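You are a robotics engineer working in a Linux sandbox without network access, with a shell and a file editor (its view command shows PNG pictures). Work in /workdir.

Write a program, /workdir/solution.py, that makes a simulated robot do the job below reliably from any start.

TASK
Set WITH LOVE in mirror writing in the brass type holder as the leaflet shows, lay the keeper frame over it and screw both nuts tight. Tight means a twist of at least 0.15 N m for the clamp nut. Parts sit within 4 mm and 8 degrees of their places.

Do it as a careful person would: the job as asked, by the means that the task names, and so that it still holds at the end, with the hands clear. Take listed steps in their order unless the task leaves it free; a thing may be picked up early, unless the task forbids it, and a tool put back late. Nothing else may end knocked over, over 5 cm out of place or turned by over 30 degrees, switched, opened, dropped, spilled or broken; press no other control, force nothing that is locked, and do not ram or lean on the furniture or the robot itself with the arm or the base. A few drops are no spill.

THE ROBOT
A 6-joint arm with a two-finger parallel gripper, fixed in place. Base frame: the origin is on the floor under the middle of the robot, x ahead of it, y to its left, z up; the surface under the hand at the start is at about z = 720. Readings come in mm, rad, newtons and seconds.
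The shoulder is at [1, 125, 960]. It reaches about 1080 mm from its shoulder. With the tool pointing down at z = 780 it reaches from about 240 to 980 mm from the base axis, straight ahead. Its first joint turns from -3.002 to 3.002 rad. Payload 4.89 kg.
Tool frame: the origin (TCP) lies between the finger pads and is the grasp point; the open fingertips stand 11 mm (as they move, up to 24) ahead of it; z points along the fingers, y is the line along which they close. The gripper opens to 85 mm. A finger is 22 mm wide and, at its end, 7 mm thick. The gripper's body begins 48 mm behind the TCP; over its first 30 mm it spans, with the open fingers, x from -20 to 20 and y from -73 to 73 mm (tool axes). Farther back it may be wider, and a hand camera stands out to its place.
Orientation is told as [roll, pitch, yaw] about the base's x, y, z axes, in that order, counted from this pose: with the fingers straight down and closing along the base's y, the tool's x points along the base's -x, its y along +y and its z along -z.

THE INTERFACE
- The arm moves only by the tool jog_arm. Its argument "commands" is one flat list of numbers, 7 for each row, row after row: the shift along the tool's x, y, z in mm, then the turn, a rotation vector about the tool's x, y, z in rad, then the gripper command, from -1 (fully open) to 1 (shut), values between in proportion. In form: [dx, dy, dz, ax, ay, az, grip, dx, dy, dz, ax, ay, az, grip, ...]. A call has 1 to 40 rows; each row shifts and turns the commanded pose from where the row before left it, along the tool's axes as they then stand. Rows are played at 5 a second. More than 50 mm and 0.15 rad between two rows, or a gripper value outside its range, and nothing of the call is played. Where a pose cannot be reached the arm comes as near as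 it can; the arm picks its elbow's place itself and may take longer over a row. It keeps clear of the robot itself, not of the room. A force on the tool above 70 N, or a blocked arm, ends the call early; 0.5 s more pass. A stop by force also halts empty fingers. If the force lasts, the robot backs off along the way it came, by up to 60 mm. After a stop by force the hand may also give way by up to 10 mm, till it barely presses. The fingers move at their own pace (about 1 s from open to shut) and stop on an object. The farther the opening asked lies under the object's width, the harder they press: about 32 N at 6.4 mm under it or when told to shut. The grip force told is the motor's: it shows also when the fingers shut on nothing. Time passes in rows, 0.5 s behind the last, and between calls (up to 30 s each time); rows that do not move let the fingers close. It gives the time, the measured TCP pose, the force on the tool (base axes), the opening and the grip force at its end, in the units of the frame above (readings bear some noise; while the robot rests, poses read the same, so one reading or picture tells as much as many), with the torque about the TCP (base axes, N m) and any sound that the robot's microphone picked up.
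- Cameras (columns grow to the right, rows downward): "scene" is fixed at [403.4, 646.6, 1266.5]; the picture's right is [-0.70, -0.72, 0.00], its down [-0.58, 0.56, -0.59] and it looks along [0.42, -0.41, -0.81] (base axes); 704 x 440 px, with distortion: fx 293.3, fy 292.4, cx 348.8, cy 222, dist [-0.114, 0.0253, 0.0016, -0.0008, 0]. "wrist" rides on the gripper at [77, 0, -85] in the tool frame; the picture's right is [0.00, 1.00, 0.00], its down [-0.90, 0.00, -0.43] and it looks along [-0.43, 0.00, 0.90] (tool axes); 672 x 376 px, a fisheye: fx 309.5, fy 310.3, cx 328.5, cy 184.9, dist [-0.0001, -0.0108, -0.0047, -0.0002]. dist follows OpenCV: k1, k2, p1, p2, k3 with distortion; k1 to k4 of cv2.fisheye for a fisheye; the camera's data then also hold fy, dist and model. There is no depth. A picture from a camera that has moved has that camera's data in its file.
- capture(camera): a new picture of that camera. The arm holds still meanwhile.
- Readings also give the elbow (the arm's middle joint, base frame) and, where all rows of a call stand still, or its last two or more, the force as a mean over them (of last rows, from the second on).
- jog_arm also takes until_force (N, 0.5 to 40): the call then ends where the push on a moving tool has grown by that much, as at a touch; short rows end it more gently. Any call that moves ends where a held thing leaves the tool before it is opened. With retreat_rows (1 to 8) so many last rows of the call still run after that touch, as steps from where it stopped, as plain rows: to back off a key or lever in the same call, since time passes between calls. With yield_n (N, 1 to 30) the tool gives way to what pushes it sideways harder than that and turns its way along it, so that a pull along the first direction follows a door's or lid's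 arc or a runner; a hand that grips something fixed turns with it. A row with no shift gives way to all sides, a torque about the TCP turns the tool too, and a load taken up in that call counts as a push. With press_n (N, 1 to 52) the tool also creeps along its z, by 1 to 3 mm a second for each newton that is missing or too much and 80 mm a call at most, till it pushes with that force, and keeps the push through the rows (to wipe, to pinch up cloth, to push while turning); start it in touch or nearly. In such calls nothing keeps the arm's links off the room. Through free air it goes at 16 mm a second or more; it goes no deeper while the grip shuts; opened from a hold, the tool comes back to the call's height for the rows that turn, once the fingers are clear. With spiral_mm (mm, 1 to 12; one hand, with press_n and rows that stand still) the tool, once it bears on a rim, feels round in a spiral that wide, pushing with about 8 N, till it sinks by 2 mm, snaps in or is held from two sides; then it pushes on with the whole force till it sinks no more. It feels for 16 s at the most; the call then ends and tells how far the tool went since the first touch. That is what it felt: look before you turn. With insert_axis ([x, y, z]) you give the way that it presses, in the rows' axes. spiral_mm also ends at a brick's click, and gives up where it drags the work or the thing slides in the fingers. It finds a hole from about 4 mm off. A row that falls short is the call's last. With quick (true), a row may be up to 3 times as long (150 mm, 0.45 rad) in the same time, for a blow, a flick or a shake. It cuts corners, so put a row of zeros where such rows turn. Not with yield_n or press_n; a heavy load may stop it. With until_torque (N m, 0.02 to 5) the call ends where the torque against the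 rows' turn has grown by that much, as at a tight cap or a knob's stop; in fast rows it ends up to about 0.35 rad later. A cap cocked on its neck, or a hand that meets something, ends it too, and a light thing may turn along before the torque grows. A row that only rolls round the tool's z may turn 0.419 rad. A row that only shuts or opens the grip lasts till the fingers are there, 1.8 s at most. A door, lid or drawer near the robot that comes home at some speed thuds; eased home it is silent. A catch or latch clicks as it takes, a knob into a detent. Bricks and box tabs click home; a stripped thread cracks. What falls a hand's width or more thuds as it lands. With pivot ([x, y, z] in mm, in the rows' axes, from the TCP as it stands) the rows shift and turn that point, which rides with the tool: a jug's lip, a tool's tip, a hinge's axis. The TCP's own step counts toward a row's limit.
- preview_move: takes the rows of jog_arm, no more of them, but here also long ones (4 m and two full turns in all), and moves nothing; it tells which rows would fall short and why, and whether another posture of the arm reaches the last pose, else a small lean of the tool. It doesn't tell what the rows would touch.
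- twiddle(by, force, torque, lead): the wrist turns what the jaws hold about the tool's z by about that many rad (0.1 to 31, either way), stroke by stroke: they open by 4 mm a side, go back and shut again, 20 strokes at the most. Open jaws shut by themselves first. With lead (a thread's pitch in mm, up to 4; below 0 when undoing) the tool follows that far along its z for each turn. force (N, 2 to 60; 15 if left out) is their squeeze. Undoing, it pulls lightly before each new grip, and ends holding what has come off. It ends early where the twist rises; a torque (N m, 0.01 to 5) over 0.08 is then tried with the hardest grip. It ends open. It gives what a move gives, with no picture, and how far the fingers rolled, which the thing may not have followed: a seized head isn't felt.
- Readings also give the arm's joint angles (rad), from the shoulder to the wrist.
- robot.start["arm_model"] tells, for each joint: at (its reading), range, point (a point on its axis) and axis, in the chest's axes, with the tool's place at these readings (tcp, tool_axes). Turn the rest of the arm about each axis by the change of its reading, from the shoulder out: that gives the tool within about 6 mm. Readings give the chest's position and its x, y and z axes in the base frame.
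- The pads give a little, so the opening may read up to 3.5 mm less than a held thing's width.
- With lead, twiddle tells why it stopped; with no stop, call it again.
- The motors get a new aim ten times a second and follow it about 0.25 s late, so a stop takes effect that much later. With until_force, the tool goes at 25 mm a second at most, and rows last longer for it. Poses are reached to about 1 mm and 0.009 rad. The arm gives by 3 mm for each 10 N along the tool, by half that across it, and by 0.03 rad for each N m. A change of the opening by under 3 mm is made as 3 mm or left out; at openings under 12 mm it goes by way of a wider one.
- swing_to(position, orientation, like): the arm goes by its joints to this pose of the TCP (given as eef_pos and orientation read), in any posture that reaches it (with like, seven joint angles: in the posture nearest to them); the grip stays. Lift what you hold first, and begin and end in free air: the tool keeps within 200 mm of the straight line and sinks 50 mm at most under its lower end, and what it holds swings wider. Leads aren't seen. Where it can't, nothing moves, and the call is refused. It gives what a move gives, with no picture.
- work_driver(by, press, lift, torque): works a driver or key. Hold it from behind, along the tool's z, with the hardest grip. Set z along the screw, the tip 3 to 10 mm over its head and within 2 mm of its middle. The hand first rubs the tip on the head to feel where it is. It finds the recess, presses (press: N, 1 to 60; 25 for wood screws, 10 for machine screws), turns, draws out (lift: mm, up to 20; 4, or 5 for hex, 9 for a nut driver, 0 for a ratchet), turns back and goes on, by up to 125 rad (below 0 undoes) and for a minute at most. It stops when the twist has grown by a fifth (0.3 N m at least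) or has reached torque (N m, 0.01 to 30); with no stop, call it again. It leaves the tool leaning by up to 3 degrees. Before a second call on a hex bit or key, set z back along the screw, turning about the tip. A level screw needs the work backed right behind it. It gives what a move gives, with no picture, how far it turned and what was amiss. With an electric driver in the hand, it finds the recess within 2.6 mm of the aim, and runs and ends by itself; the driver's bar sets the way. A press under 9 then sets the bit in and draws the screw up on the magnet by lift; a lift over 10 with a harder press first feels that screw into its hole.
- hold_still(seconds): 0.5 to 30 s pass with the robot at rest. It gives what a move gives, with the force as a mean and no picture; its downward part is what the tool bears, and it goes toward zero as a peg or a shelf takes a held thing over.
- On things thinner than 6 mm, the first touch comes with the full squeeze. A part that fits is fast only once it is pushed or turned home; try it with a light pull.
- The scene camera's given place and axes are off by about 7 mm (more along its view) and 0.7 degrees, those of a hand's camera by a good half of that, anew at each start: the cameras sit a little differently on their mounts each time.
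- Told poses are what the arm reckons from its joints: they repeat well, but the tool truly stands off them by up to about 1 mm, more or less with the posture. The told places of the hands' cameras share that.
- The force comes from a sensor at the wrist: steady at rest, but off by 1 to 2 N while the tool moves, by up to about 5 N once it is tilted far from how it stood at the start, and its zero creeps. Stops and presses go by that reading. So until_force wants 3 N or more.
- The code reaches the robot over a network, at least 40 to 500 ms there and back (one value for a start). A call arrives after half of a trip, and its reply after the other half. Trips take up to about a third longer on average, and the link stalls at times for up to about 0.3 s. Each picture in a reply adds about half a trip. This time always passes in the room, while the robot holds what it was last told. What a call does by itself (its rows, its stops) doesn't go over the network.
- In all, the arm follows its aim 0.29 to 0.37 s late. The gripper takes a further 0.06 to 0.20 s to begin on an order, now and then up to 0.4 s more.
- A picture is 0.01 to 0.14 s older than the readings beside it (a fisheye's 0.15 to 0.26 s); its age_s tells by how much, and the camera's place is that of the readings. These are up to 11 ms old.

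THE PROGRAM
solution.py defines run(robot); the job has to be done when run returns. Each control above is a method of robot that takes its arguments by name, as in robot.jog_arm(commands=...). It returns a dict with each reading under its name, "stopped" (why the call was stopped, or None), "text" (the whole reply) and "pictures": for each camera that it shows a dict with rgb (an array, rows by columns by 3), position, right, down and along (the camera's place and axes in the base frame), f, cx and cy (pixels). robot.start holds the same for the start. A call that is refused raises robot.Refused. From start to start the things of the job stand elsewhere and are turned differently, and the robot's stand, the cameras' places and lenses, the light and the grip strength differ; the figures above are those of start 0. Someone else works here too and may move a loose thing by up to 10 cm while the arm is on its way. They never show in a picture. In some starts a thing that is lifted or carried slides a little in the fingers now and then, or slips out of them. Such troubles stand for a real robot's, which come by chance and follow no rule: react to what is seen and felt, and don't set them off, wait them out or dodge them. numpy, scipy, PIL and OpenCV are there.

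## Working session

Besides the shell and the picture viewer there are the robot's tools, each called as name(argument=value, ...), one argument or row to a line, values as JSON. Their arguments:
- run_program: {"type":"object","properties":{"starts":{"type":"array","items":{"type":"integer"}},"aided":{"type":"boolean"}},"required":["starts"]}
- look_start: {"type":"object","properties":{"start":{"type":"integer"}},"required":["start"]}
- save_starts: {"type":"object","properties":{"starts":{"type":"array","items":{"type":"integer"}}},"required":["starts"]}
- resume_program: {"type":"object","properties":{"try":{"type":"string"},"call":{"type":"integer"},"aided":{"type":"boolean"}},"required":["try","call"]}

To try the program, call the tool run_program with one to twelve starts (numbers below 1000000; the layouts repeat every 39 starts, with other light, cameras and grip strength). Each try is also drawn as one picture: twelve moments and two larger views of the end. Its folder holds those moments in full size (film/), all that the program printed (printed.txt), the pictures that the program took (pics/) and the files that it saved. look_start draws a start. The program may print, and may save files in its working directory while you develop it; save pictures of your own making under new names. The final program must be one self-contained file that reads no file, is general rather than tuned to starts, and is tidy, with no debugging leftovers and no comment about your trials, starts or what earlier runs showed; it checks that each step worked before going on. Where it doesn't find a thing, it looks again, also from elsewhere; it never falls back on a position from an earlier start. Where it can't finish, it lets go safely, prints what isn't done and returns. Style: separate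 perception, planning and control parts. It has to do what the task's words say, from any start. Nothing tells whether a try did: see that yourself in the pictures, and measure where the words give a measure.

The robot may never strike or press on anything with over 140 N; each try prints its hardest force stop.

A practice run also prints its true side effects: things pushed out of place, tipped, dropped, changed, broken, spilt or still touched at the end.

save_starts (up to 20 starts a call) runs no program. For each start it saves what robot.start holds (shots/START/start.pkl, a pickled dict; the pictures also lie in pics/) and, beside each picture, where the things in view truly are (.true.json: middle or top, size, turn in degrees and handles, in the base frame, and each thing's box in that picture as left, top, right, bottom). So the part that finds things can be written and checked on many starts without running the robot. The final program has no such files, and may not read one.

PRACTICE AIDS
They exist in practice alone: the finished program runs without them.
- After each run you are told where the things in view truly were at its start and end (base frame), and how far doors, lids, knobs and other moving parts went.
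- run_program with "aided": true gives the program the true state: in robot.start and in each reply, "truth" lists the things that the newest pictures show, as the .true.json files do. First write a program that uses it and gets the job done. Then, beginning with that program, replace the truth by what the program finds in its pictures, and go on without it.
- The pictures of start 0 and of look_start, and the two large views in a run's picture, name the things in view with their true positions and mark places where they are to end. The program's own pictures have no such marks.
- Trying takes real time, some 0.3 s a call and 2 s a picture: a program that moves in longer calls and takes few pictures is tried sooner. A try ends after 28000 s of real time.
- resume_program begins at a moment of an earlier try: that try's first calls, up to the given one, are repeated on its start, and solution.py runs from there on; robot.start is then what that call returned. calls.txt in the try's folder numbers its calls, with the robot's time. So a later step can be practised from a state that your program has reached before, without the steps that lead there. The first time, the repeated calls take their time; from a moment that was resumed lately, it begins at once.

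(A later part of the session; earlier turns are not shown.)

View /workdir/v.png

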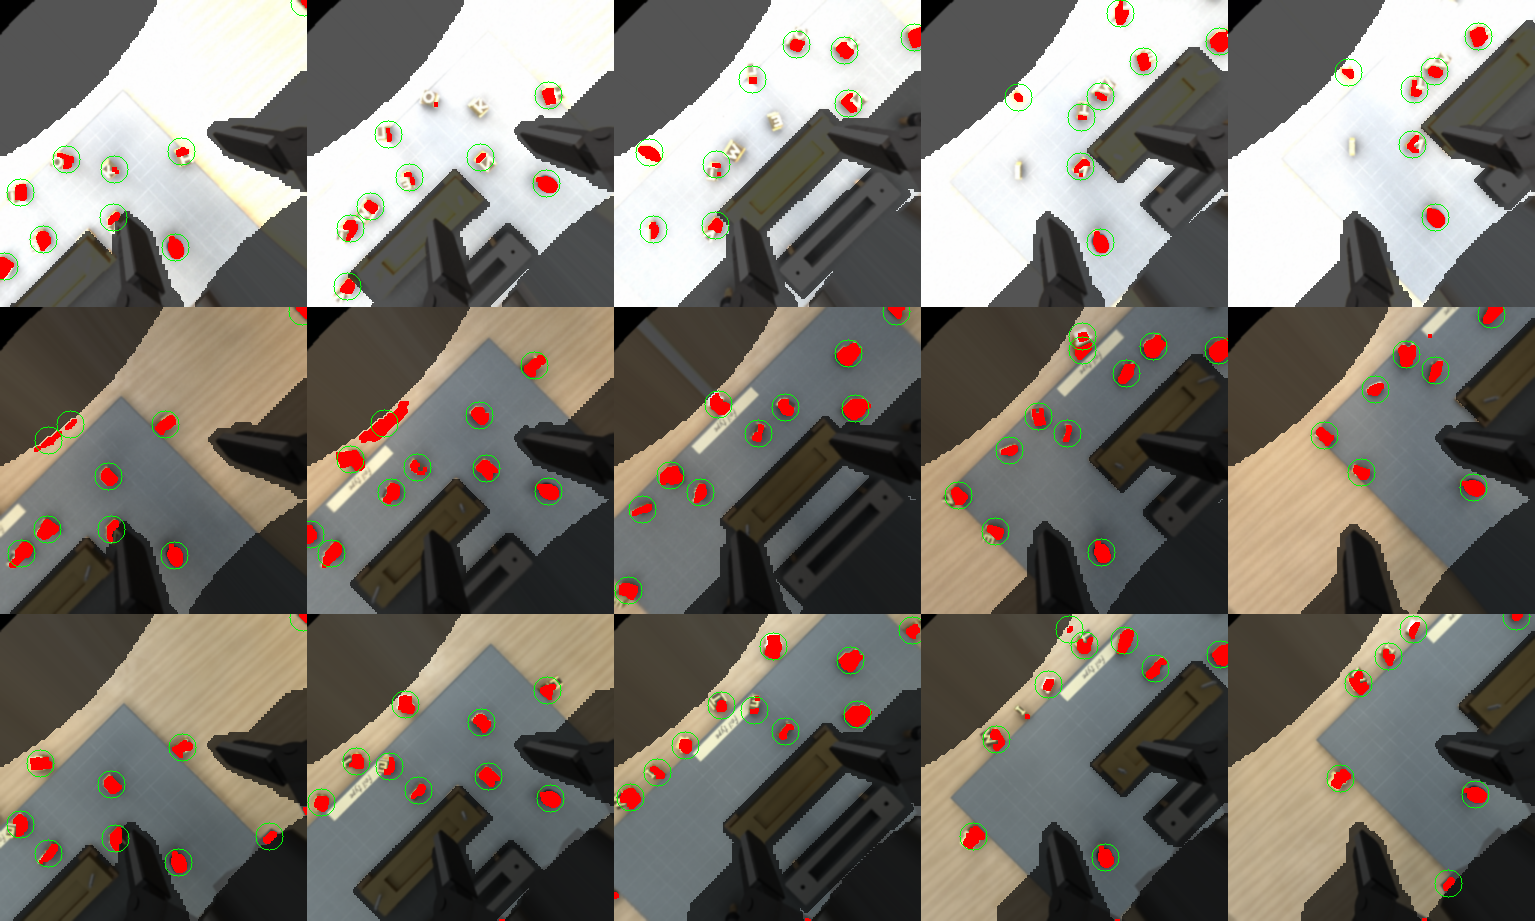

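```bash
cd /workdir && ls && wc -l src/*.py dev/*.py && cat src/a_head.py src/b_kit.py
```

```text
build.py
dev
lib.py
pics
runs
shots
solution.py
src
start0
tab.py
v.png
v2.png
v3.png
v4.png
  141 src/a_head.py
  231 src/b_kit.py
  227 src/c_vision.py
   88 src/d_find.py
   55 src/e_plan.py
   79 src/f_control.py
   36 dev/base.py
   18 dev/c_cal.py
   13 dev/c_cal2.py
   39 dev/c_mat.py
   13 dev/c_sight.py
   20 dev/c_spots.py
   29 dev/common.py
   20 dev/geo1.py
   31 dev/geo2.py
    8 dev/mont.py
   49 dev/t_all.py
   17 dev/t_fine.py
   28 dev/t_nut.py
   38 dev/t_nut2.py
   24 dev/t_place.py
   41 dev/vis0.py
 1245 total
"""Sets WITH LOVE in mirror writing in the type holder, lays the keeper frame on and screws it down.

Parts of this file: geometry, the kit's dimensions, perception, planning, control, the job.
Lengths are in mm, angles in rad, forces in N. A pose is a 4 x 4 matrix in the robot's base frame.
"""
from dataclasses import dataclass, field
from functools import lru_cache

import cv2
import numpy as np
from numpy.lib.stride_tricks import sliding_window_view
from scipy import ndimage
from scipy.optimize import least_squares
from scipy.spatial.transform import Rotation


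# ======================================================================================
# Geometry
# ======================================================================================

X, Y, Z = np.eye(3)
DEG = np.pi / 180


def make_pose(axes=None, origin=(0, 0, 0)):
    pose = np.eye(4)
    pose[:3, :3] = np.eye(3) if axes is None else axes
    pose[:3, 3] = origin
    return pose


def shift(x=0.0, y=0.0, z=0.0):
    return make_pose(origin=(x, y, z))


def turn(axis, angle=1.0):
    return make_pose(cv2.Rodrigues(np.asarray(axis, float) * angle)[0])


def inverse(pose):
    return make_pose(pose[:3, :3].T, -pose[:3, :3].T @ pose[:3, 3])


def apply(pose, points):
    return np.asarray(points, float) @ pose[:3, :3].T + pose[:3, 3]


def level_pose(origin, yaw):
    return shift(*origin) @ turn(Z, yaw)


def heading(vector):
    return np.arctan2(vector[1], vector[0])


def wrap(angle):
    return (angle + np.pi) % (2 * np.pi) - np.pi


def unit(vectors):
    return vectors / np.maximum(np.linalg.norm(vectors, axis=-1, keepdims=True), 1e-9)


def rotation_between(a, b):
    """The rotation vector, in a's axes, that turns pose a into pose b."""
    return Rotation.from_matrix(a[:3, :3].T @ b[:3, :3]).as_rotvec()


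def tilt_of(pose):
    return np.arccos(np.clip(pose[2, 2], -1, 1))


def apart(a, b):
    """The level distance of two points."""
    return float(np.hypot(a[0] - b[0], a[1] - b[1]))


def nudged(pose, step, axes):
    """The pose after a small shift and turn (six numbers, in the given axes) about its origin."""
    return make_pose(turn(axes @ step[3:])[:3, :3] @ pose[:3, :3], pose[:3, 3] + axes @ step[:3])


@dataclass
class Box:
    low: np.ndarray
    high: np.ndarray
    pose: np.ndarray = field(default_factory=make_pose)

    def __post_init__(self):
        self.low, self.high = np.minimum(self.low, self.high), np.maximum(self.low, self.high)

    def placed(self, pose):
        return Box(self.low, self.high, pose @ self.pose)

    def grown(self, margin):
        return Box(self.low - margin, self.high + margin, self.pose)

    def corners(self):
        picks = np.array(list(np.ndindex(2, 2, 2)), bool)
        return apply(self.pose, np.where(picks, self.high, self.low))

    def under(self, points):
        """Which points lie over or under the box."""
        local = apply(inverse(self.pose), points)
        return ((local > self.low) & (local < self.high))[..., :2].all(-1)

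    def hides(self, points, eye):
        """Which points have this box between them and the eye."""
        local = inverse(self.pose)
        start = apply(local, points)
        ray = apply(local, eye) - start + 1e-9
        a, b = (self.low - start) / ray, (self.high - start) / ray
        enter, leave = np.minimum(a, b).max(-1), np.maximum(a, b).min(-1)
        return (enter < leave) & (leave > 0) & (enter < 1)

    def gap(self, other):
        """A lower bound of the distance to another box; below zero they overlap."""
        mine, theirs = self.pose[:3, :3].T, other.pose[:3, :3].T
        crossed = np.cross(mine[:, None], theirs[None]).reshape(9, 3)
        axes = np.vstack([mine, theirs, unit(crossed[np.linalg.norm(crossed, axis=1) > 0.05])])
        a, b = self.corners() @ axes.T, other.corners() @ axes.T
        return float(np.maximum(a.min(0) - b.max(0), b.min(0) - a.max(0)).max())


def centred_box(half_x, half_y, bottom, top):
    return Box([-half_x, -half_y, bottom], [half_x, half_y, top])


def frame_boxes(outer, inner, bottom, top):
    """A plate with a window, as four boxes; outer and inner are half sizes."""
    sides = [Box([-outer[0], s * inner[1], bottom], [outer[0], s * outer[1], top]) for s in (-1, 1)]
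    ends = [Box([s * inner[0], -outer[1], bottom], [s * outer[0], outer[1], top]) for s in (-1, 1)]
    return sides + ends


def in_sight(points, eye, boxes):
    seen = np.ones(np.shape(points)[:-1], bool)
    for box in boxes:
        seen &= ~box.hides(points, eye)
    return seen


# ======================================================================================
# The kit and the hand
# ======================================================================================
# The holder's frame lies in the middle of its top face, with x along the line of type and
# y toward the leaflet. The line begins at +x, and the letters' heads point to +y.

TABLE_HEIGHT = 720.0
LINE = "WITH LOVE"
SPACER = " "
WIDTH = {"W": 23.0, "I": 9.0, "T": 14.0, "H": 17.0, SPACER: 7.0, "L": 12.0, "O": 18.0, "V": 16.0,
         "E": 13.0, "K": 15.0, "N": 20.0}
FOOT_HALF, FOOT_HEIGHT = 13.0, 4.8
BODY_HALF, BODY_HEIGHT, SPACER_HEIGHT, CHAMFER = 10.0, 20.2, 16.0, 1.0
TYPE_HEIGHT, STROKE = 22.6, 3.0

HOLDER_HALF, HOLDER_HEIGHT = (102.0, 25.0), 13.0
POCKET_HALF, POCKET_DEPTH = (65.5, 13.5), 5.85
STUD_X, STUD_RADIUS, STUD_HEIGHT = 86.0, 3.0, 18.0
KEEPER_HALF, WINDOW_HALF, KEEPER_THICKNESS, HOLE_RADIUS = (102.0, 22.0), (65.8, 10.7), 5.0, 3.7
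NUT_RADIUS, NUT_HEIGHT, HUB_RADIUS, HUB_HEIGHT = 10.8, 14.0, 6.0, 5.0

BOARD_THICKNESS = 10.0
BOARD = Box([-300, -150, -HOLDER_HEIGHT - BOARD_THICKNESS], [300, 170, -HOLDER_HEIGHT])
LABEL = Box([-65, -145, -HOLDER_HEIGHT], [65, -127, -HOLDER_HEIGHT])

PAD_HALF_WIDTH, PAD_THICKNESS, PAD_LENGTH = 11.0, 7.0, 38.0
FULL_OPENING = 85.0
FINGERS_DOWN = make_pose(np.diag([-1.0, 1.0, -1.0]))
CAMERA_ON_TOOL = make_pose(np.column_stack([Y, [-0.9026, 0, -0.4305], [-0.4305, 0, 0.9026]]),
                           (76.8, 0.0, -84.6))

BRASS, RAISED, INK, BLACK, STEEL = range(5)


def tip_ahead(opening):
    """How far the fingertips stand ahead of the tool's origin."""
    return float(np.interp(opening, [0, 12, 20, 25, 34, 42, 53, 64, 75, 85],
                           [23.9, 24.3, 24.2, 24.1, 23.3, 22.4, 20.5, 17.8, 14.6, 10.8]))


def finger_boxes(opening):
    """The pads, their backs and the links over them, in the tool's frame."""
    tip, inner = tip_ahead(opening), opening / 2
    boxes = []
    for s in (-1, 1):
        boxes += [Box([-PAD_HALF_WIDTH, s * inner, tip - PAD_LENGTH],
                      [PAD_HALF_WIDTH, s * (inner + PAD_THICKNESS), tip]),
                  Box([-8, s * (inner + 5), tip - PAD_LENGTH], [8, s * (inner + 14), tip - 5]),
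                  Box([-20, s * (inner + 2), -48], [20, s * max(inner + 36, 66), tip - 33])]
    return boxes


def pen_strokes(letter):
    """The middle lines of a letter's strokes, mirrored as they stand on the slug."""
    angles = np.linspace(0, 2 * np.pi, 25)
    strokes = {
        "W": [[(-1, 1), (-0.52, -1), (0, 0.6), (0.52, -1), (1, 1)]],
        "I": [[(0, -1), (0, 1)], [(-1, 1), (1, 1)], [(-1, -1), (1, -1)]],
        "T": [[(0, -1), (0, 1)], [(-1, 1), (1, 1)]],
        "H": [[(-1, -1), (-1, 1)], [(1, -1), (1, 1)], [(-1, 0), (1, 0)]],
        "L": [[(1, 1), (1, -1), (-1, -1)]],
        "O": [np.column_stack([np.cos(angles), np.sin(angles)])],
        "V": [[(-1, 1), (0, -1), (1, 1)]],
        "E": [[(-1, 1), (1, 1), (1, -1), (-1, -1)], [(1, 0), (-0.7, 0)]],
        "K": [[(1, -1), (1, 1)], [(-1, 1), (1, -0.2)], [(0.3, 0.2), (-1, -1)]],
        "N": [[(1, -1), (1, 1), (-1, -1), (-1, 1)]],
    }[letter]
    return [np.array(line, float) * [(WIDTH[letter] - 5) / 2, 6.0] for line in strokes]


def stroke_offsets(letter, points):
    """For each point of the face, the vector to the nearest middle line of the letter."""
    starts = np.vstack([line[:-1] for line in pen_strokes(letter)])
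    spans = np.vstack([line[1:] for line in pen_strokes(letter)]) - starts
    along = np.clip(((points[:, None] - starts) * spans).sum(-1) / (spans ** 2).sum(-1), 0, 1)
    offsets = starts + along[..., None] * spans - points[:, None]
    return offsets[np.arange(len(points)), np.linalg.norm(offsets, axis=-1).argmin(1)]


class Shape:
    """A part as the camera meets it: solid boxes, points on its edges, spots of its surface."""

    def __init__(self, solids):
        self.solids = solids
        self.edges = np.zeros((0, 7))     # point, direction, length that it stands for
        self.skin = np.zeros((0, 8))      # point, normal, area that it stands for, material
        self.hull = np.vstack([box.corners() for box in solids])

    def add_line(self, corners, spacing=2.0):
        corners = np.array(corners, float)
        for a, b in zip(corners[:-1], corners[1:]):
            length = np.linalg.norm(b - a)
            count = max(1, round(length / spacing))
            rows = [[*(a + (b - a) * (i + 0.5) / count), *unit(b - a), length / count] for i in range(count)]
            self.edges = np.vstack([self.edges, rows])

    def add_rectangle(self, half, z, spacing):
        self.add_line([(half[0] * i, half[1] * j, z) for i, j in
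                       [(-1, -1), (1, -1), (1, 1), (-1, 1), (-1, -1)]], spacing)

    def add_circle(self, x, z, radius, count):
        angles = np.linspace(0, 2 * np.pi, count + 1)
        radius /= np.cos(np.pi / count)
        self.add_line([(x + radius * np.cos(a), radius * np.sin(a), z) for a in angles], 100)

    def add_face(self, corner, u, v, material, spacing=2.5):
        """A rectangle spanned by u and v; it faces along u x v. Returns its rows of the skin."""
        u, v = np.array(u, float), np.array(v, float)
        counts = [max(1, round(np.linalg.norm(side) / spacing)) for side in (u, v)]
        normal = np.cross(u, v)
        rows = [[*(corner + u * (i + 0.5) / counts[0] + v * (j + 0.5) / counts[1]), *unit(normal),
                 np.linalg.norm(normal) / np.prod(counts), material] for i, j in np.ndindex(*counts)]
        self.skin = np.vstack([self.skin, rows])
        return self.skin[-len(rows):]

    def add_walls(self, box, material):
        """The four upright faces of a box."""
        dx, dy, dz = np.diag(box.high - box.low)
        for corner, u in ((box.low, dx), (box.low + dx, dy), (box.low + dx + dy, -dx), (box.low + dy, -dy)):
            self.add_face(corner, u, dz, material)

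    def boxes(self, pose):
        return [box.placed(pose) for box in self.solids]

    def visible(self, rows, pose, eye):
        """The rows of edges or skin that the part itself does not hide from the eye."""
        local_eye = apply(inverse(pose), eye)
        return rows[in_sight(rows[:, :3], local_eye, [box.grown(-0.05) for box in self.solids])]

    def resting(self, pose, height):
        """The pose, raised or lowered till the part's lowest point is at that height."""
        return shift(z=height - apply(pose, self.hull)[:, 2].min()) @ pose

    def middle(self, pose):
        return apply(pose, (self.hull.min(0) + self.hull.max(0)) / 2)


def body_height(kind):
    return SPACER_HEIGHT if kind == SPACER else BODY_HEIGHT


@lru_cache(None)
def slug_shape(kind):
    """A slug's frame lies in the middle of its sole, with x across its width and z to its face."""
    half, top = WIDTH[kind] / 2, body_height(kind)
    foot = centred_box(half, FOOT_HALF, 0, FOOT_HEIGHT)
    body = centred_box(half, BODY_HALF, FOOT_HEIGHT - 0.2, top - CHAMFER)
    crown = centred_box(half - 0.6, BODY_HALF - CHAMFER, top - CHAMFER - 0.2, top)
    shape = Shape([foot, body, crown])
    flank = [(FOOT_HALF, 0), (FOOT_HALF, FOOT_HEIGHT), (BODY_HALF, FOOT_HEIGHT), (BODY_HALF, top - CHAMFER)]
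    profile = [(-y, z) for y, z in flank[::-1]] + flank
    for x in (-half, half):
        shape.add_line([(x, y, z) for y, z in profile])
    for y, z in profile:
        shape.add_line([(-half, y, z), (half, y, z)])
    shape.add_rectangle(crown.high, top, 2.0)
    shape.add_walls(foot, BRASS)
    shape.add_walls(body, BRASS)
    shape.add_face(foot.low, 2 * FOOT_HALF * Y, 2 * half * X, BRASS)
    for y in (-FOOT_HALF, BODY_HALF):
        shape.add_face(np.array([-half, y, FOOT_HEIGHT]), 2 * half * X, (FOOT_HALF - BODY_HALF) * Y, BRASS)
    face = shape.add_face(crown.high * [-1, -1, 1], 2 * crown.high[0] * X, 2 * crown.high[1] * Y, BRASS, 1.25)
    if kind != SPACER:
        raised = np.linalg.norm(stroke_offsets(kind, face[:, :2]), axis=1) < STROKE / 2
        face[raised, 2], face[:, 7] = TYPE_HEIGHT, np.where(raised, RAISED, INK)
        shape.edges = np.vstack([shape.edges, letter_outline(kind)])
        shape.hull = np.vstack([shape.hull, face[raised, :3]])
    return shape


def letter_outline(letter, spacing=1.5):
    """Edge rows round the raised letter."""
    grid = np.mgrid[-12:12:0.1, -9:9:0.1].transpose(1, 2, 0)
    near = np.linalg.norm(stroke_offsets(letter, grid.reshape(-1, 2)), axis=1) < STROKE / 2
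    loops, _ = cv2.findContours(near.reshape(grid.shape[:2]).astype(np.uint8), cv2.RETR_LIST,
                                cv2.CHAIN_APPROX_NONE)
    points = np.vstack([grid[loop[:, 0, 1], loop[:, 0, 0]][::round(spacing / 0.115)] for loop in loops])
    offsets = stroke_offsets(letter, points)
    inward = unit(offsets)
    points = points + offsets - inward * STROKE / 2
    return np.array([[*p, TYPE_HEIGHT, n[1], -n[0], 0, spacing] for p, n in zip(points, inward)])


@lru_cache(None)
def holder_shape():
    studs = [centred_box(STUD_RADIUS, STUD_RADIUS, 0, STUD_HEIGHT).placed(shift(s * STUD_X)) for s in (-1, 1)]
    shape = Shape(frame_boxes(HOLDER_HALF, POCKET_HALF, -HOLDER_HEIGHT, 0) + studs)
    shape.add_rectangle(HOLDER_HALF, 0, 4.0)
    shape.add_rectangle(POCKET_HALF, 0, 3.0)
    shape.add_face(np.array([-HOLDER_HALF[0], -HOLDER_HALF[1], 0]),
                   2 * HOLDER_HALF[0] * X, 2 * HOLDER_HALF[1] * Y, BRASS, 6.0)
    return shape


@lru_cache(None)
def keeper_shape():
    """The keeper's frame lies in the middle of its lower face."""
    top = KEEPER_THICKNESS
    shape = Shape(frame_boxes(KEEPER_HALF, WINDOW_HALF, 0, top))
    for s in (-1, 1):
        shape.add_line([(x * (KEEPER_HALF[0] - 4), s * KEEPER_HALF[1], top) for x in (-1, 1)], 4.0)
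        shape.add_line([(s * KEEPER_HALF[0], y * (KEEPER_HALF[1] - 4), top) for y in (-1, 1)], 3.0)
        shape.add_circle(s * STUD_X, top, HOLE_RADIUS, 12)
    shape.add_rectangle(WINDOW_HALF, top, 3.0)
    for box in shape.solids:
        dx, dy, dz = np.diag(box.high - box.low)
        shape.add_face(box.low + dz, dx, dy, STEEL, 6.0)
    return shape


@lru_cache(None)
def nut_shape():
    """A nut's frame lies in the middle of its hub's end, with z to its knurled head."""
    side = NUT_RADIUS * np.cos(np.pi / 4)
    head = [centred_box(side, side, HUB_HEIGHT, NUT_HEIGHT).placed(turn(Z, a * np.pi / 12)) for a in range(6)]
    shape = Shape(head + [centred_box(HUB_RADIUS - 1, HUB_RADIUS - 1, 0, HUB_HEIGHT)])
    for z in (HUB_HEIGHT, NUT_HEIGHT):
        shape.add_circle(0, z, NUT_RADIUS, 36)
    for z in (0, NUT_HEIGHT):
        shape.add_circle(0, z, STUD_RADIUS + 0.3, 12)
    for box in head[:2]:
        dx, dy, dz = (box.pose[:3, :3] * (box.high - box.low)).T
        shape.add_face(apply(box.pose, box.low) + dz, dx, dy, BLACK)
        shape.add_face(apply(box.pose, box.low), dy, dx, BLACK)
    for angle in np.arange(16) * np.pi / 8:
        rim = turn(Z, angle)
        shape.add_face(apply(rim, [NUT_RADIUS, -2.1, HUB_HEIGHT]), 4.2 * rim[:3, 1],
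                       (NUT_HEIGHT - HUB_HEIGHT) * Z, BLACK)
    return shape
```

```bash
cd /workdir && cat src/c_vision.py src/d_find.py
```

```text
# ======================================================================================
# Perception: pictures and the fitting of shapes to them
# ======================================================================================

def soft_step(value, width):
    return 0.5 + 0.5 * np.tanh(value / width)


def yellowness(rgb):
    return np.log((rgb[..., 1] + 8) / (rgb[..., 2] + 8))


def lightness(rgb):
    return np.log((rgb[..., 0] + rgb[..., 1]) / 2 + 8)


class View:
    """A picture with its camera. The mount is the camera's true pose in the frame of its told pose."""

    def __init__(self, picture, mount=None, opening=None):
        self.lens = {key: value for key, value in picture.items() if key != "rgb"}
        self.rgb = np.asarray(picture["rgb"], np.float32)
        axes = np.column_stack([picture["right"], picture["down"], picture["along"]])
        self.told = make_pose(Rotation.from_matrix(axes).as_matrix(), picture["position"])
        self.tool = self.told @ inverse(CAMERA_ON_TOOL)
        self.fingers = [] if opening is None else [box.placed(self.tool) for box in finger_boxes(opening)]
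        self.remount(np.eye(4) if mount is None else mount)

    def remount(self, mount):
        self.camera = self.told @ mount
        self.eye = self.camera[:3, 3]

    def project(self, points, camera=None):
        local = apply(inverse(self.camera if camera is None else camera), points)
        k = self.lens["dist"]
        if self.lens["model"] == "fisheye":
            radius = np.hypot(local[..., 0], local[..., 1]) + 1e-9
            angle = np.arctan2(radius, local[..., 2])
            flat = local[..., :2] * (angle * np.polyval([*k[3::-1], 1], angle ** 2) / radius)[..., None]
            flat[angle > 1.05] = 9.0
        else:
            flat = local[..., :2] / np.maximum(local[..., 2:], 1e-3)
            flat = flat * np.polyval([k[4], k[1], k[0], 1], np.minimum((flat ** 2).sum(-1), 4))[..., None]
        return flat * [self.lens["f"], self.lens["fy"]] + [self.lens["cx"], self.lens["cy"]]

    def shows(self, points, blockers=(), margin=1.0):
        """Which points are in the picture, and behind neither the fingers nor the blockers."""
        pixels = self.project(points)
        inside = ((pixels > 2) & (pixels < np.array(self.rgb.shape[1::-1]) - 3)).all(-1)
        return inside & in_sight(points, self.eye, [box.grown(margin) for box in self.fingers] + list(blockers))

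    def colours(self, pixels):
        pixels = np.clip(pixels, -1e4, 1e4).astype(np.float32)
        return cv2.remap(self.rgb, pixels[..., 0], pixels[..., 1], cv2.INTER_LINEAR,
                         borderMode=cv2.BORDER_REPLICATE)

    def onto_level(self, points, height):
        """Where the sight lines through the points meet a level plane."""
        rays = points - self.eye
        return self.eye + rays * ((height - self.eye[2]) / rays[..., 2])[..., None]

    def find_edges(self, points, directions, reach):
        """Seeks a step in colour across each edge point. Returns pixels, normals and strengths."""
        pixels = self.project(points)
        along = unit(self.project(points + 0.2 * directions) - pixels)
        across = along[:, ::-1] * [-1, 1]
        offsets = np.arange(-reach - 2, reach + 2.01, 0.25)
        line = pixels[:, None] + offsets[:, None] * across[:, None]
        rgb = sum(self.colours(line + k * along[:, None]) for k in (-1, 0, 1)) / 3
        profile = np.dstack([rgb, 110 * yellowness(rgb)])
        slope = 4 * np.linalg.norm(ndimage.gaussian_filter1d(profile, 1.6, axis=1, order=1), axis=2)
        peaks = (slope == ndimage.maximum_filter1d(slope, 3, axis=1)) & (np.abs(offsets) <= reach)
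        worth = peaks * np.sqrt(slope) * np.exp(-(offsets / reach) ** 2)
        rows, best = np.arange(len(points)), np.clip(worth.argmax(1), 1, len(offsets) - 2)
        before, top, after = (slope[rows, best + k] for k in (-1, 0, 1))
        fine = np.clip(0.5 * (before - after) / np.minimum(before - 2 * top + after, -1e-6), -1, 1)
        strength = soft_step(top - 6, 3) * (worth.max(1) > 0)
        return pixels + (offsets[best] + 0.25 * fine)[:, None] * across, across, strength


class EdgeMatch:
    """The edges of a shape, each tied to the line in one picture where it was found."""

    def __init__(self, view, shape, pose, reach, blockers=()):
        rows = shape.visible(shape.edges, pose, view.eye)
        rows = rows[view.shows(apply(pose, rows[:, :3]), blockers)]
        self.view, self.points = view, rows[:, :3]
        self.pixels, self.normals, self.strength = np.zeros((0, 2)), np.zeros((0, 2)), np.zeros(0)
        if len(rows):
            self.pixels, self.normals, self.strength = view.find_edges(
                apply(pose, self.points), rows[:, 3:6] @ pose[:3, :3].T, reach)

    def misses(self, pose, camera=None):
        return ((self.view.project(apply(pose, self.points), camera) - self.pixels) * self.normals).sum(1)


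LEVEL = (5, 5, 0.4, 0.004, 0.004, 0.2)       # how far a fit may shift and turn a part that stands level
LOOSE = (5, 5, 3, 0.15, 0.15, 0.2)


def fit_pose(views, shape, pose, play=LEVEL, reaches=(3, 2, 1.5, 1.2), blockers=(), axes=np.eye(3)):
    """Moves the shape till its edges lie on those of the pictures.

    Returns the pose and the share of the visible edges that were found.
    """
    step, stiffness, support = np.zeros(6), np.diag(1 / np.array(play, float) ** 2), 0.0
    probes = np.diag([0.05] * 3 + [0.001] * 3)
    for reach in reaches:
        matches = [EdgeMatch(view, shape, nudged(pose, step, axes), reach, blockers) for view in views]
        strength = np.concatenate([match.strength for match in matches])
        if len(strength) < 8:
            return pose, 0.0

        def misses(change):
            moved = nudged(pose, change, axes)
            return np.concatenate([match.misses(moved) for match in matches])

        miss = misses(step)
        slopes = np.column_stack([(misses(step + probe) - miss) / probe.sum() for probe in probes])
        for _ in range(4):
            weight = strength / (1 + (miss / (0.35 * reach)) ** 2)
            change = -np.linalg.solve((slopes.T * weight) @ slopes + stiffness,
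                                      slopes.T @ (weight * miss) + stiffness @ step)
            step, miss = step + change, miss + slopes @ change
        support = float(np.mean(strength * (np.abs(miss) < 0.8)))
    return nudged(pose, step, axes), support


class Patch:
    """One picture redrawn on a level plane, as maps of how well each spot suits an edge or a material."""
    BINS = 8
    AREA_WEIGHT = 0.25

    def __init__(self, view, centre, half, holder, blockers=(), step=0.5):
        self.view, self.centre, self.step = view, np.array(centre, float), step
        self.middle = round(half / step)
        axis = np.arange(-self.middle, self.middle + 1) * step
        self.points = self.centre + axis[:, None, None] * X + axis[None, :, None] * Y
        self.rgb = cv2.GaussianBlur(view.colours(view.project(self.points)), (0, 0), 0.7)
        coarse = view.shows(self.points[::3, ::3], blockers, margin=2.0).astype(np.uint8)
        self.valid = cv2.erode(cv2.resize(coarse, self.rgb.shape[:2]), np.ones((3, 3))) > 0
        self.materials = self._materials(holder)
        edges = self._edges()
        self.sharp = (np.concatenate([edges, self.materials]) * self.valid).astype(np.float32)
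        broad = [cv2.GaussianBlur(cv2.dilate(edge, np.ones((3, 3))), (0, 0), 1.0) for edge in edges]
        self.broad = (np.concatenate([broad, self.materials]) * self.valid).astype(np.float32)

    def _against_ground(self, holder):
        """How much yellower and lighter each spot is than the board, label or table round it."""
        level = self.view.onto_level(self.points, holder[2, 3] + BOARD.high[2])
        on_board, on_label = BOARD.placed(holder).under(level), LABEL.placed(holder).under(level)
        tones = np.dstack([yellowness(self.rgb), lightness(self.rgb)])
        grounds = np.zeros_like(tones)
        board = np.median(tones[on_board & self.valid], axis=0) if (on_board & self.valid).any() else tones.mean((0, 1))
        for area, usual in ((on_board & ~on_label, (0, 0)), (on_label, (0.25, 0.7)), (~on_board, (0.3, 0.45))):
            sample = area & self.valid
            enough = sample.sum() * self.step ** 2 > 900
            tone = np.median(tones[sample], axis=0) if enough else np.minimum(board + usual, lightness(np.full(3, 255.0)))
            evened = np.where(sample[..., None], tones - tone, 0)
            small = cv2.resize(evened, None, fx=self.step / 4, fy=self.step / 4, interpolation=cv2.INTER_AREA)
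            local = cv2.medianBlur(np.clip(128 + 100 * small, 0, 255).astype(np.uint8)[..., [0, 1, 1]], 21)
            grounds[area] = (tone + (cv2.resize(local, area.shape)[..., :2] - 128.0) / 100)[area]
        return np.moveaxis(tones - grounds, -1, 0)

    def _materials(self, holder):
        yellower, lighter = self._against_ground(holder)
        brass = np.maximum(soft_step(yellower - 0.2, 0.06), 0.75 * soft_step(lighter - 0.17, 0.06))
        black = soft_step(-lighter - 0.45, 0.12) * soft_step(0.2 - yellower, 0.06)
        steel = soft_step(lighter - 0.2, 0.1) * soft_step(0.2 - yellower, 0.06)
        light = lightness(self.rgb)
        relief = np.tanh((light - cv2.GaussianBlur(light, (0, 0), 3 / self.step)) / 0.15)
        return np.array([2 * brass - 1, 2 * relief, -1.5 * relief, 2 * black - 1, 2 * steel - 1])

    def _edges(self):
        channels = np.dstack([lightness(self.rgb), 1.5 * yellowness(self.rgb)])
        gx, gy = (cv2.Sobel(channels, -1, *order) / 8 for order in ((0, 1), (1, 0)))
        angles = np.arange(self.BINS) * np.pi / self.BINS
        along = np.array([np.linalg.norm(gx * np.cos(a) + gy * np.sin(a), axis=-1) for a in angles])
        maps = []
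        for across, lengthwise in zip(np.roll(along, self.BINS // 2, axis=0), along):
            rise = np.maximum(across - 0.7 * lengthwise - 0.5 * cv2.GaussianBlur(across, (0, 0), 2.5), 0)
            maps.append(1.3 * rise / (rise + 0.03) - 0.3)
        return np.array(maps, np.float32)

    def _template(self, shape, pose):
        """The map, row, column and weight for each visible edge point and spot of the shape."""
        view, axes, height = self.view, pose[:3, :3].T, self.centre[2]
        edges, skin = (shape.visible(rows, pose, view.eye) for rows in (shape.edges, shape.skin))
        points = apply(pose, edges[:, :3])
        spots = view.onto_level(points, height)
        run = (view.onto_level(points + 0.1 * edges[:, 3:6] @ axes, height) - spots) / 0.1
        bins = np.round(np.arctan2(run[:, 1], run[:, 0]) * self.BINS / np.pi) % self.BINS
        points = apply(pose, skin[:, :3])
        sight = view.eye - points
        facing = np.maximum((skin[:, 3:6] @ axes * sight).sum(1) / sight[:, 2], 0)
        spots = np.vstack([spots, view.onto_level(points, height)])
        cells = np.round((spots - self.centre)[:, :2] / self.step).astype(int) + self.middle
        weights = np.concatenate([edges[:, 6] * np.linalg.norm(run, axis=1),
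                                  self.AREA_WEIGHT * skin[:, 6] * facing])
        return np.concatenate([bins, self.BINS + skin[:, 7]]).astype(int), cells, weights.astype(np.float32)

    def votes(self, shape, pose, reach, stride):
        """The shape's score for every level shift of up to reach cells, in steps of stride."""
        maps, cells, weights = self._template(shape, pose)
        keep = (np.abs(cells - self.middle) <= self.middle - reach).all(1)
        windows = sliding_window_view(self.broad, (2 * reach + 1,) * 2, axis=(1, 2))[..., ::stride, ::stride]
        rows, columns = (cells[keep] - reach).T
        return np.tensordot(weights[keep], windows[maps[keep], rows, columns], 1)

    def score(self, shape, pose):
        """The shape's score at exactly this pose, and the score that a perfect picture would give."""
        maps, cells, weights = self._template(shape, pose)
        keep = (np.abs(cells - self.middle) <= self.middle).all(1)
        rows, columns = cells[keep].T
        return np.array([weights[keep] @ self.sharp[maps[keep], rows, columns],
                         weights[keep] @ self.valid[rows, columns]])


def best_shift(patches, shape, pose, reach, stride=3):
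    """Slides the shape over the patches by up to reach mm. Returns the best score and its pose."""
    step = patches[0].step
    cells = stride * round(reach / step / stride)
    votes = sum(patch.votes(shape, pose, cells, stride) for patch in patches)
    best = np.unravel_index(votes.argmax(), votes.shape)
    return float(votes.max()), shift(*(np.array(best) * stride - cells) * step) @ pose



# ======================================================================================
# Perception: finding the holder and the loose parts
# ======================================================================================

def level_grid(frame, half, step):
    """Points on a frame's x-y plane, as rows along x and columns along y."""
    xs, ys = (np.arange(-size, size + step / 2, step) for size in half)
    return apply(frame, xs[:, None, None] * X + ys[None, :, None] * Y)


def sight_holder(view, centre, half, step):
    """Seeks a yellow bar of the holder's size on a duller ground. Returns its contrast and pose."""
    best = (0.0, None)
    length, width = HOLDER_HALF
    for yaw in np.arange(-90, 90, 1.5 * step) * DEG:
        points = level_grid(level_pose(centre, yaw), (half, half), step)
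        yellow = np.where(view.shows(points), yellowness(view.colours(view.project(points))), np.nan)
        bar = cv2.blur(np.nan_to_num(yellow, nan=-0.5), (round(1.7 * width / step), round(0.45 * length / step)))
        strip = cv2.blur(np.nan_to_num(yellow, nan=0.3), (round(14 / step), round(0.45 * length / step)))

        def beside(image, x, y):
            return np.roll(image, (round(x / step), round(y / step)), (0, 1))

        stations = np.linspace(-0.75, 0.75, 4) * length
        inside = np.array([beside(bar, x, 0) for x in stations])
        around = np.array([beside(strip, x, s * (width + 12)) for x in stations for s in (-1, 1)])
        contrast = (inside.min(0) + inside.mean(0)) / 2 - around.mean(0) - around.std(0)
        if contrast.max() > best[0]:
            spot = points[np.unravel_index(contrast.argmax(), contrast.shape)]
            away = spot @ turn(Z, yaw)[:3, 1] > 0
            best = (float(contrast.max()), level_pose(spot, yaw if away else yaw + np.pi))
    return best


def fit_holder(view, guess):
    """The holder's pose as this one picture shows it, and the share of its edges that were found."""
    patch = Patch(view, guess[:3, 3], 160, guess, step=1.0)
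    tries = [best_shift([patch], holder_shape(), shift(z=z) @ guess @ turn(Z, yaw * DEG), 44, 2)
             for z in (-12, -8, -4, 0, 4, 8, 12) for yaw in (-4, -2, 0, 2, 4)]
    fits = [fit_pose([view], holder_shape(), start, (5, 5, 5, 0.01, 0.01, 0.1), (4, 3, 2, 1.5, 1.2))
            for _, start in sorted(tries, key=lambda found: -found[0])[:6]]
    return max(fits, key=lambda fit: fit[1])


def calibrate(views, poses, height=None):
    """Finds the camera's mount and the holder's pose that explain several pictures together.

    The poses are the holder's as each picture shows it. A height that was felt pins the holder's z.
    """
    guess = level_pose(np.mean([pose[:3, 3] for pose in poses], axis=0), heading(poses[0][:3, 0]))
    guess[2, 3] = guess[2, 3] if height is None else height
    play = np.array([5, 5, 6, 0.01, 0.01, 0.01, 50, 50, 20 if height is None else 0.01, 0.002, 0.002, 0.5])

    def unpack(values):
        return nudged(np.eye(4), values[:6], np.eye(3)), nudged(guess, values[6:], np.eye(3))

    values = np.zeros(12)
    for _ in range(3):
        matches = [EdgeMatch(view, holder_shape(), pose, 1.5) for view, pose in zip(views, poses)]

        def misses(trial):
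            mount, holder = unpack(trial)
            return np.concatenate([match.strength * match.misses(holder, match.view.told @ mount)
                                   for match in matches] + [trial / play])

        values = least_squares(misses, values, loss="soft_l1", f_scale=0.4, x_scale=play).x
        mount, holder = unpack(values)
        for view in views:
            view.remount(mount)
        poses = [holder] * len(views)
    return mount, level_pose(holder[:3, 3], heading(holder[:3, 0])), float(np.median(np.abs(misses(values))))


def small_things(view, holder, blockers, reach=230):
    """The middles of the blobs of a slug's or nut's size that one picture shows round its own middle."""
    centre = view.onto_level(view.eye + view.camera[:3, 2], holder[2, 3] - 6)
    patch = Patch(view, centre, reach, holder, blockers, step=1.5)
    marked = ((np.maximum(patch.materials[BRASS], patch.materials[BLACK]) > 0.2) & patch.valid).astype(np.uint8)
    marked = cv2.morphologyEx(cv2.morphologyEx(marked, cv2.MORPH_CLOSE, np.ones((3, 3))), cv2.MORPH_OPEN, np.ones((4, 4)))
    count, labels = cv2.connectedComponents(marked)
    spots = []
    for index in range(1, count):
        points = patch.points[labels == index]
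        if 70 < len(points) * patch.step ** 2 and np.ptp(points, axis=0).max() < 75:
            spots.append(points.mean(0))
    return spots, patch, marked
```

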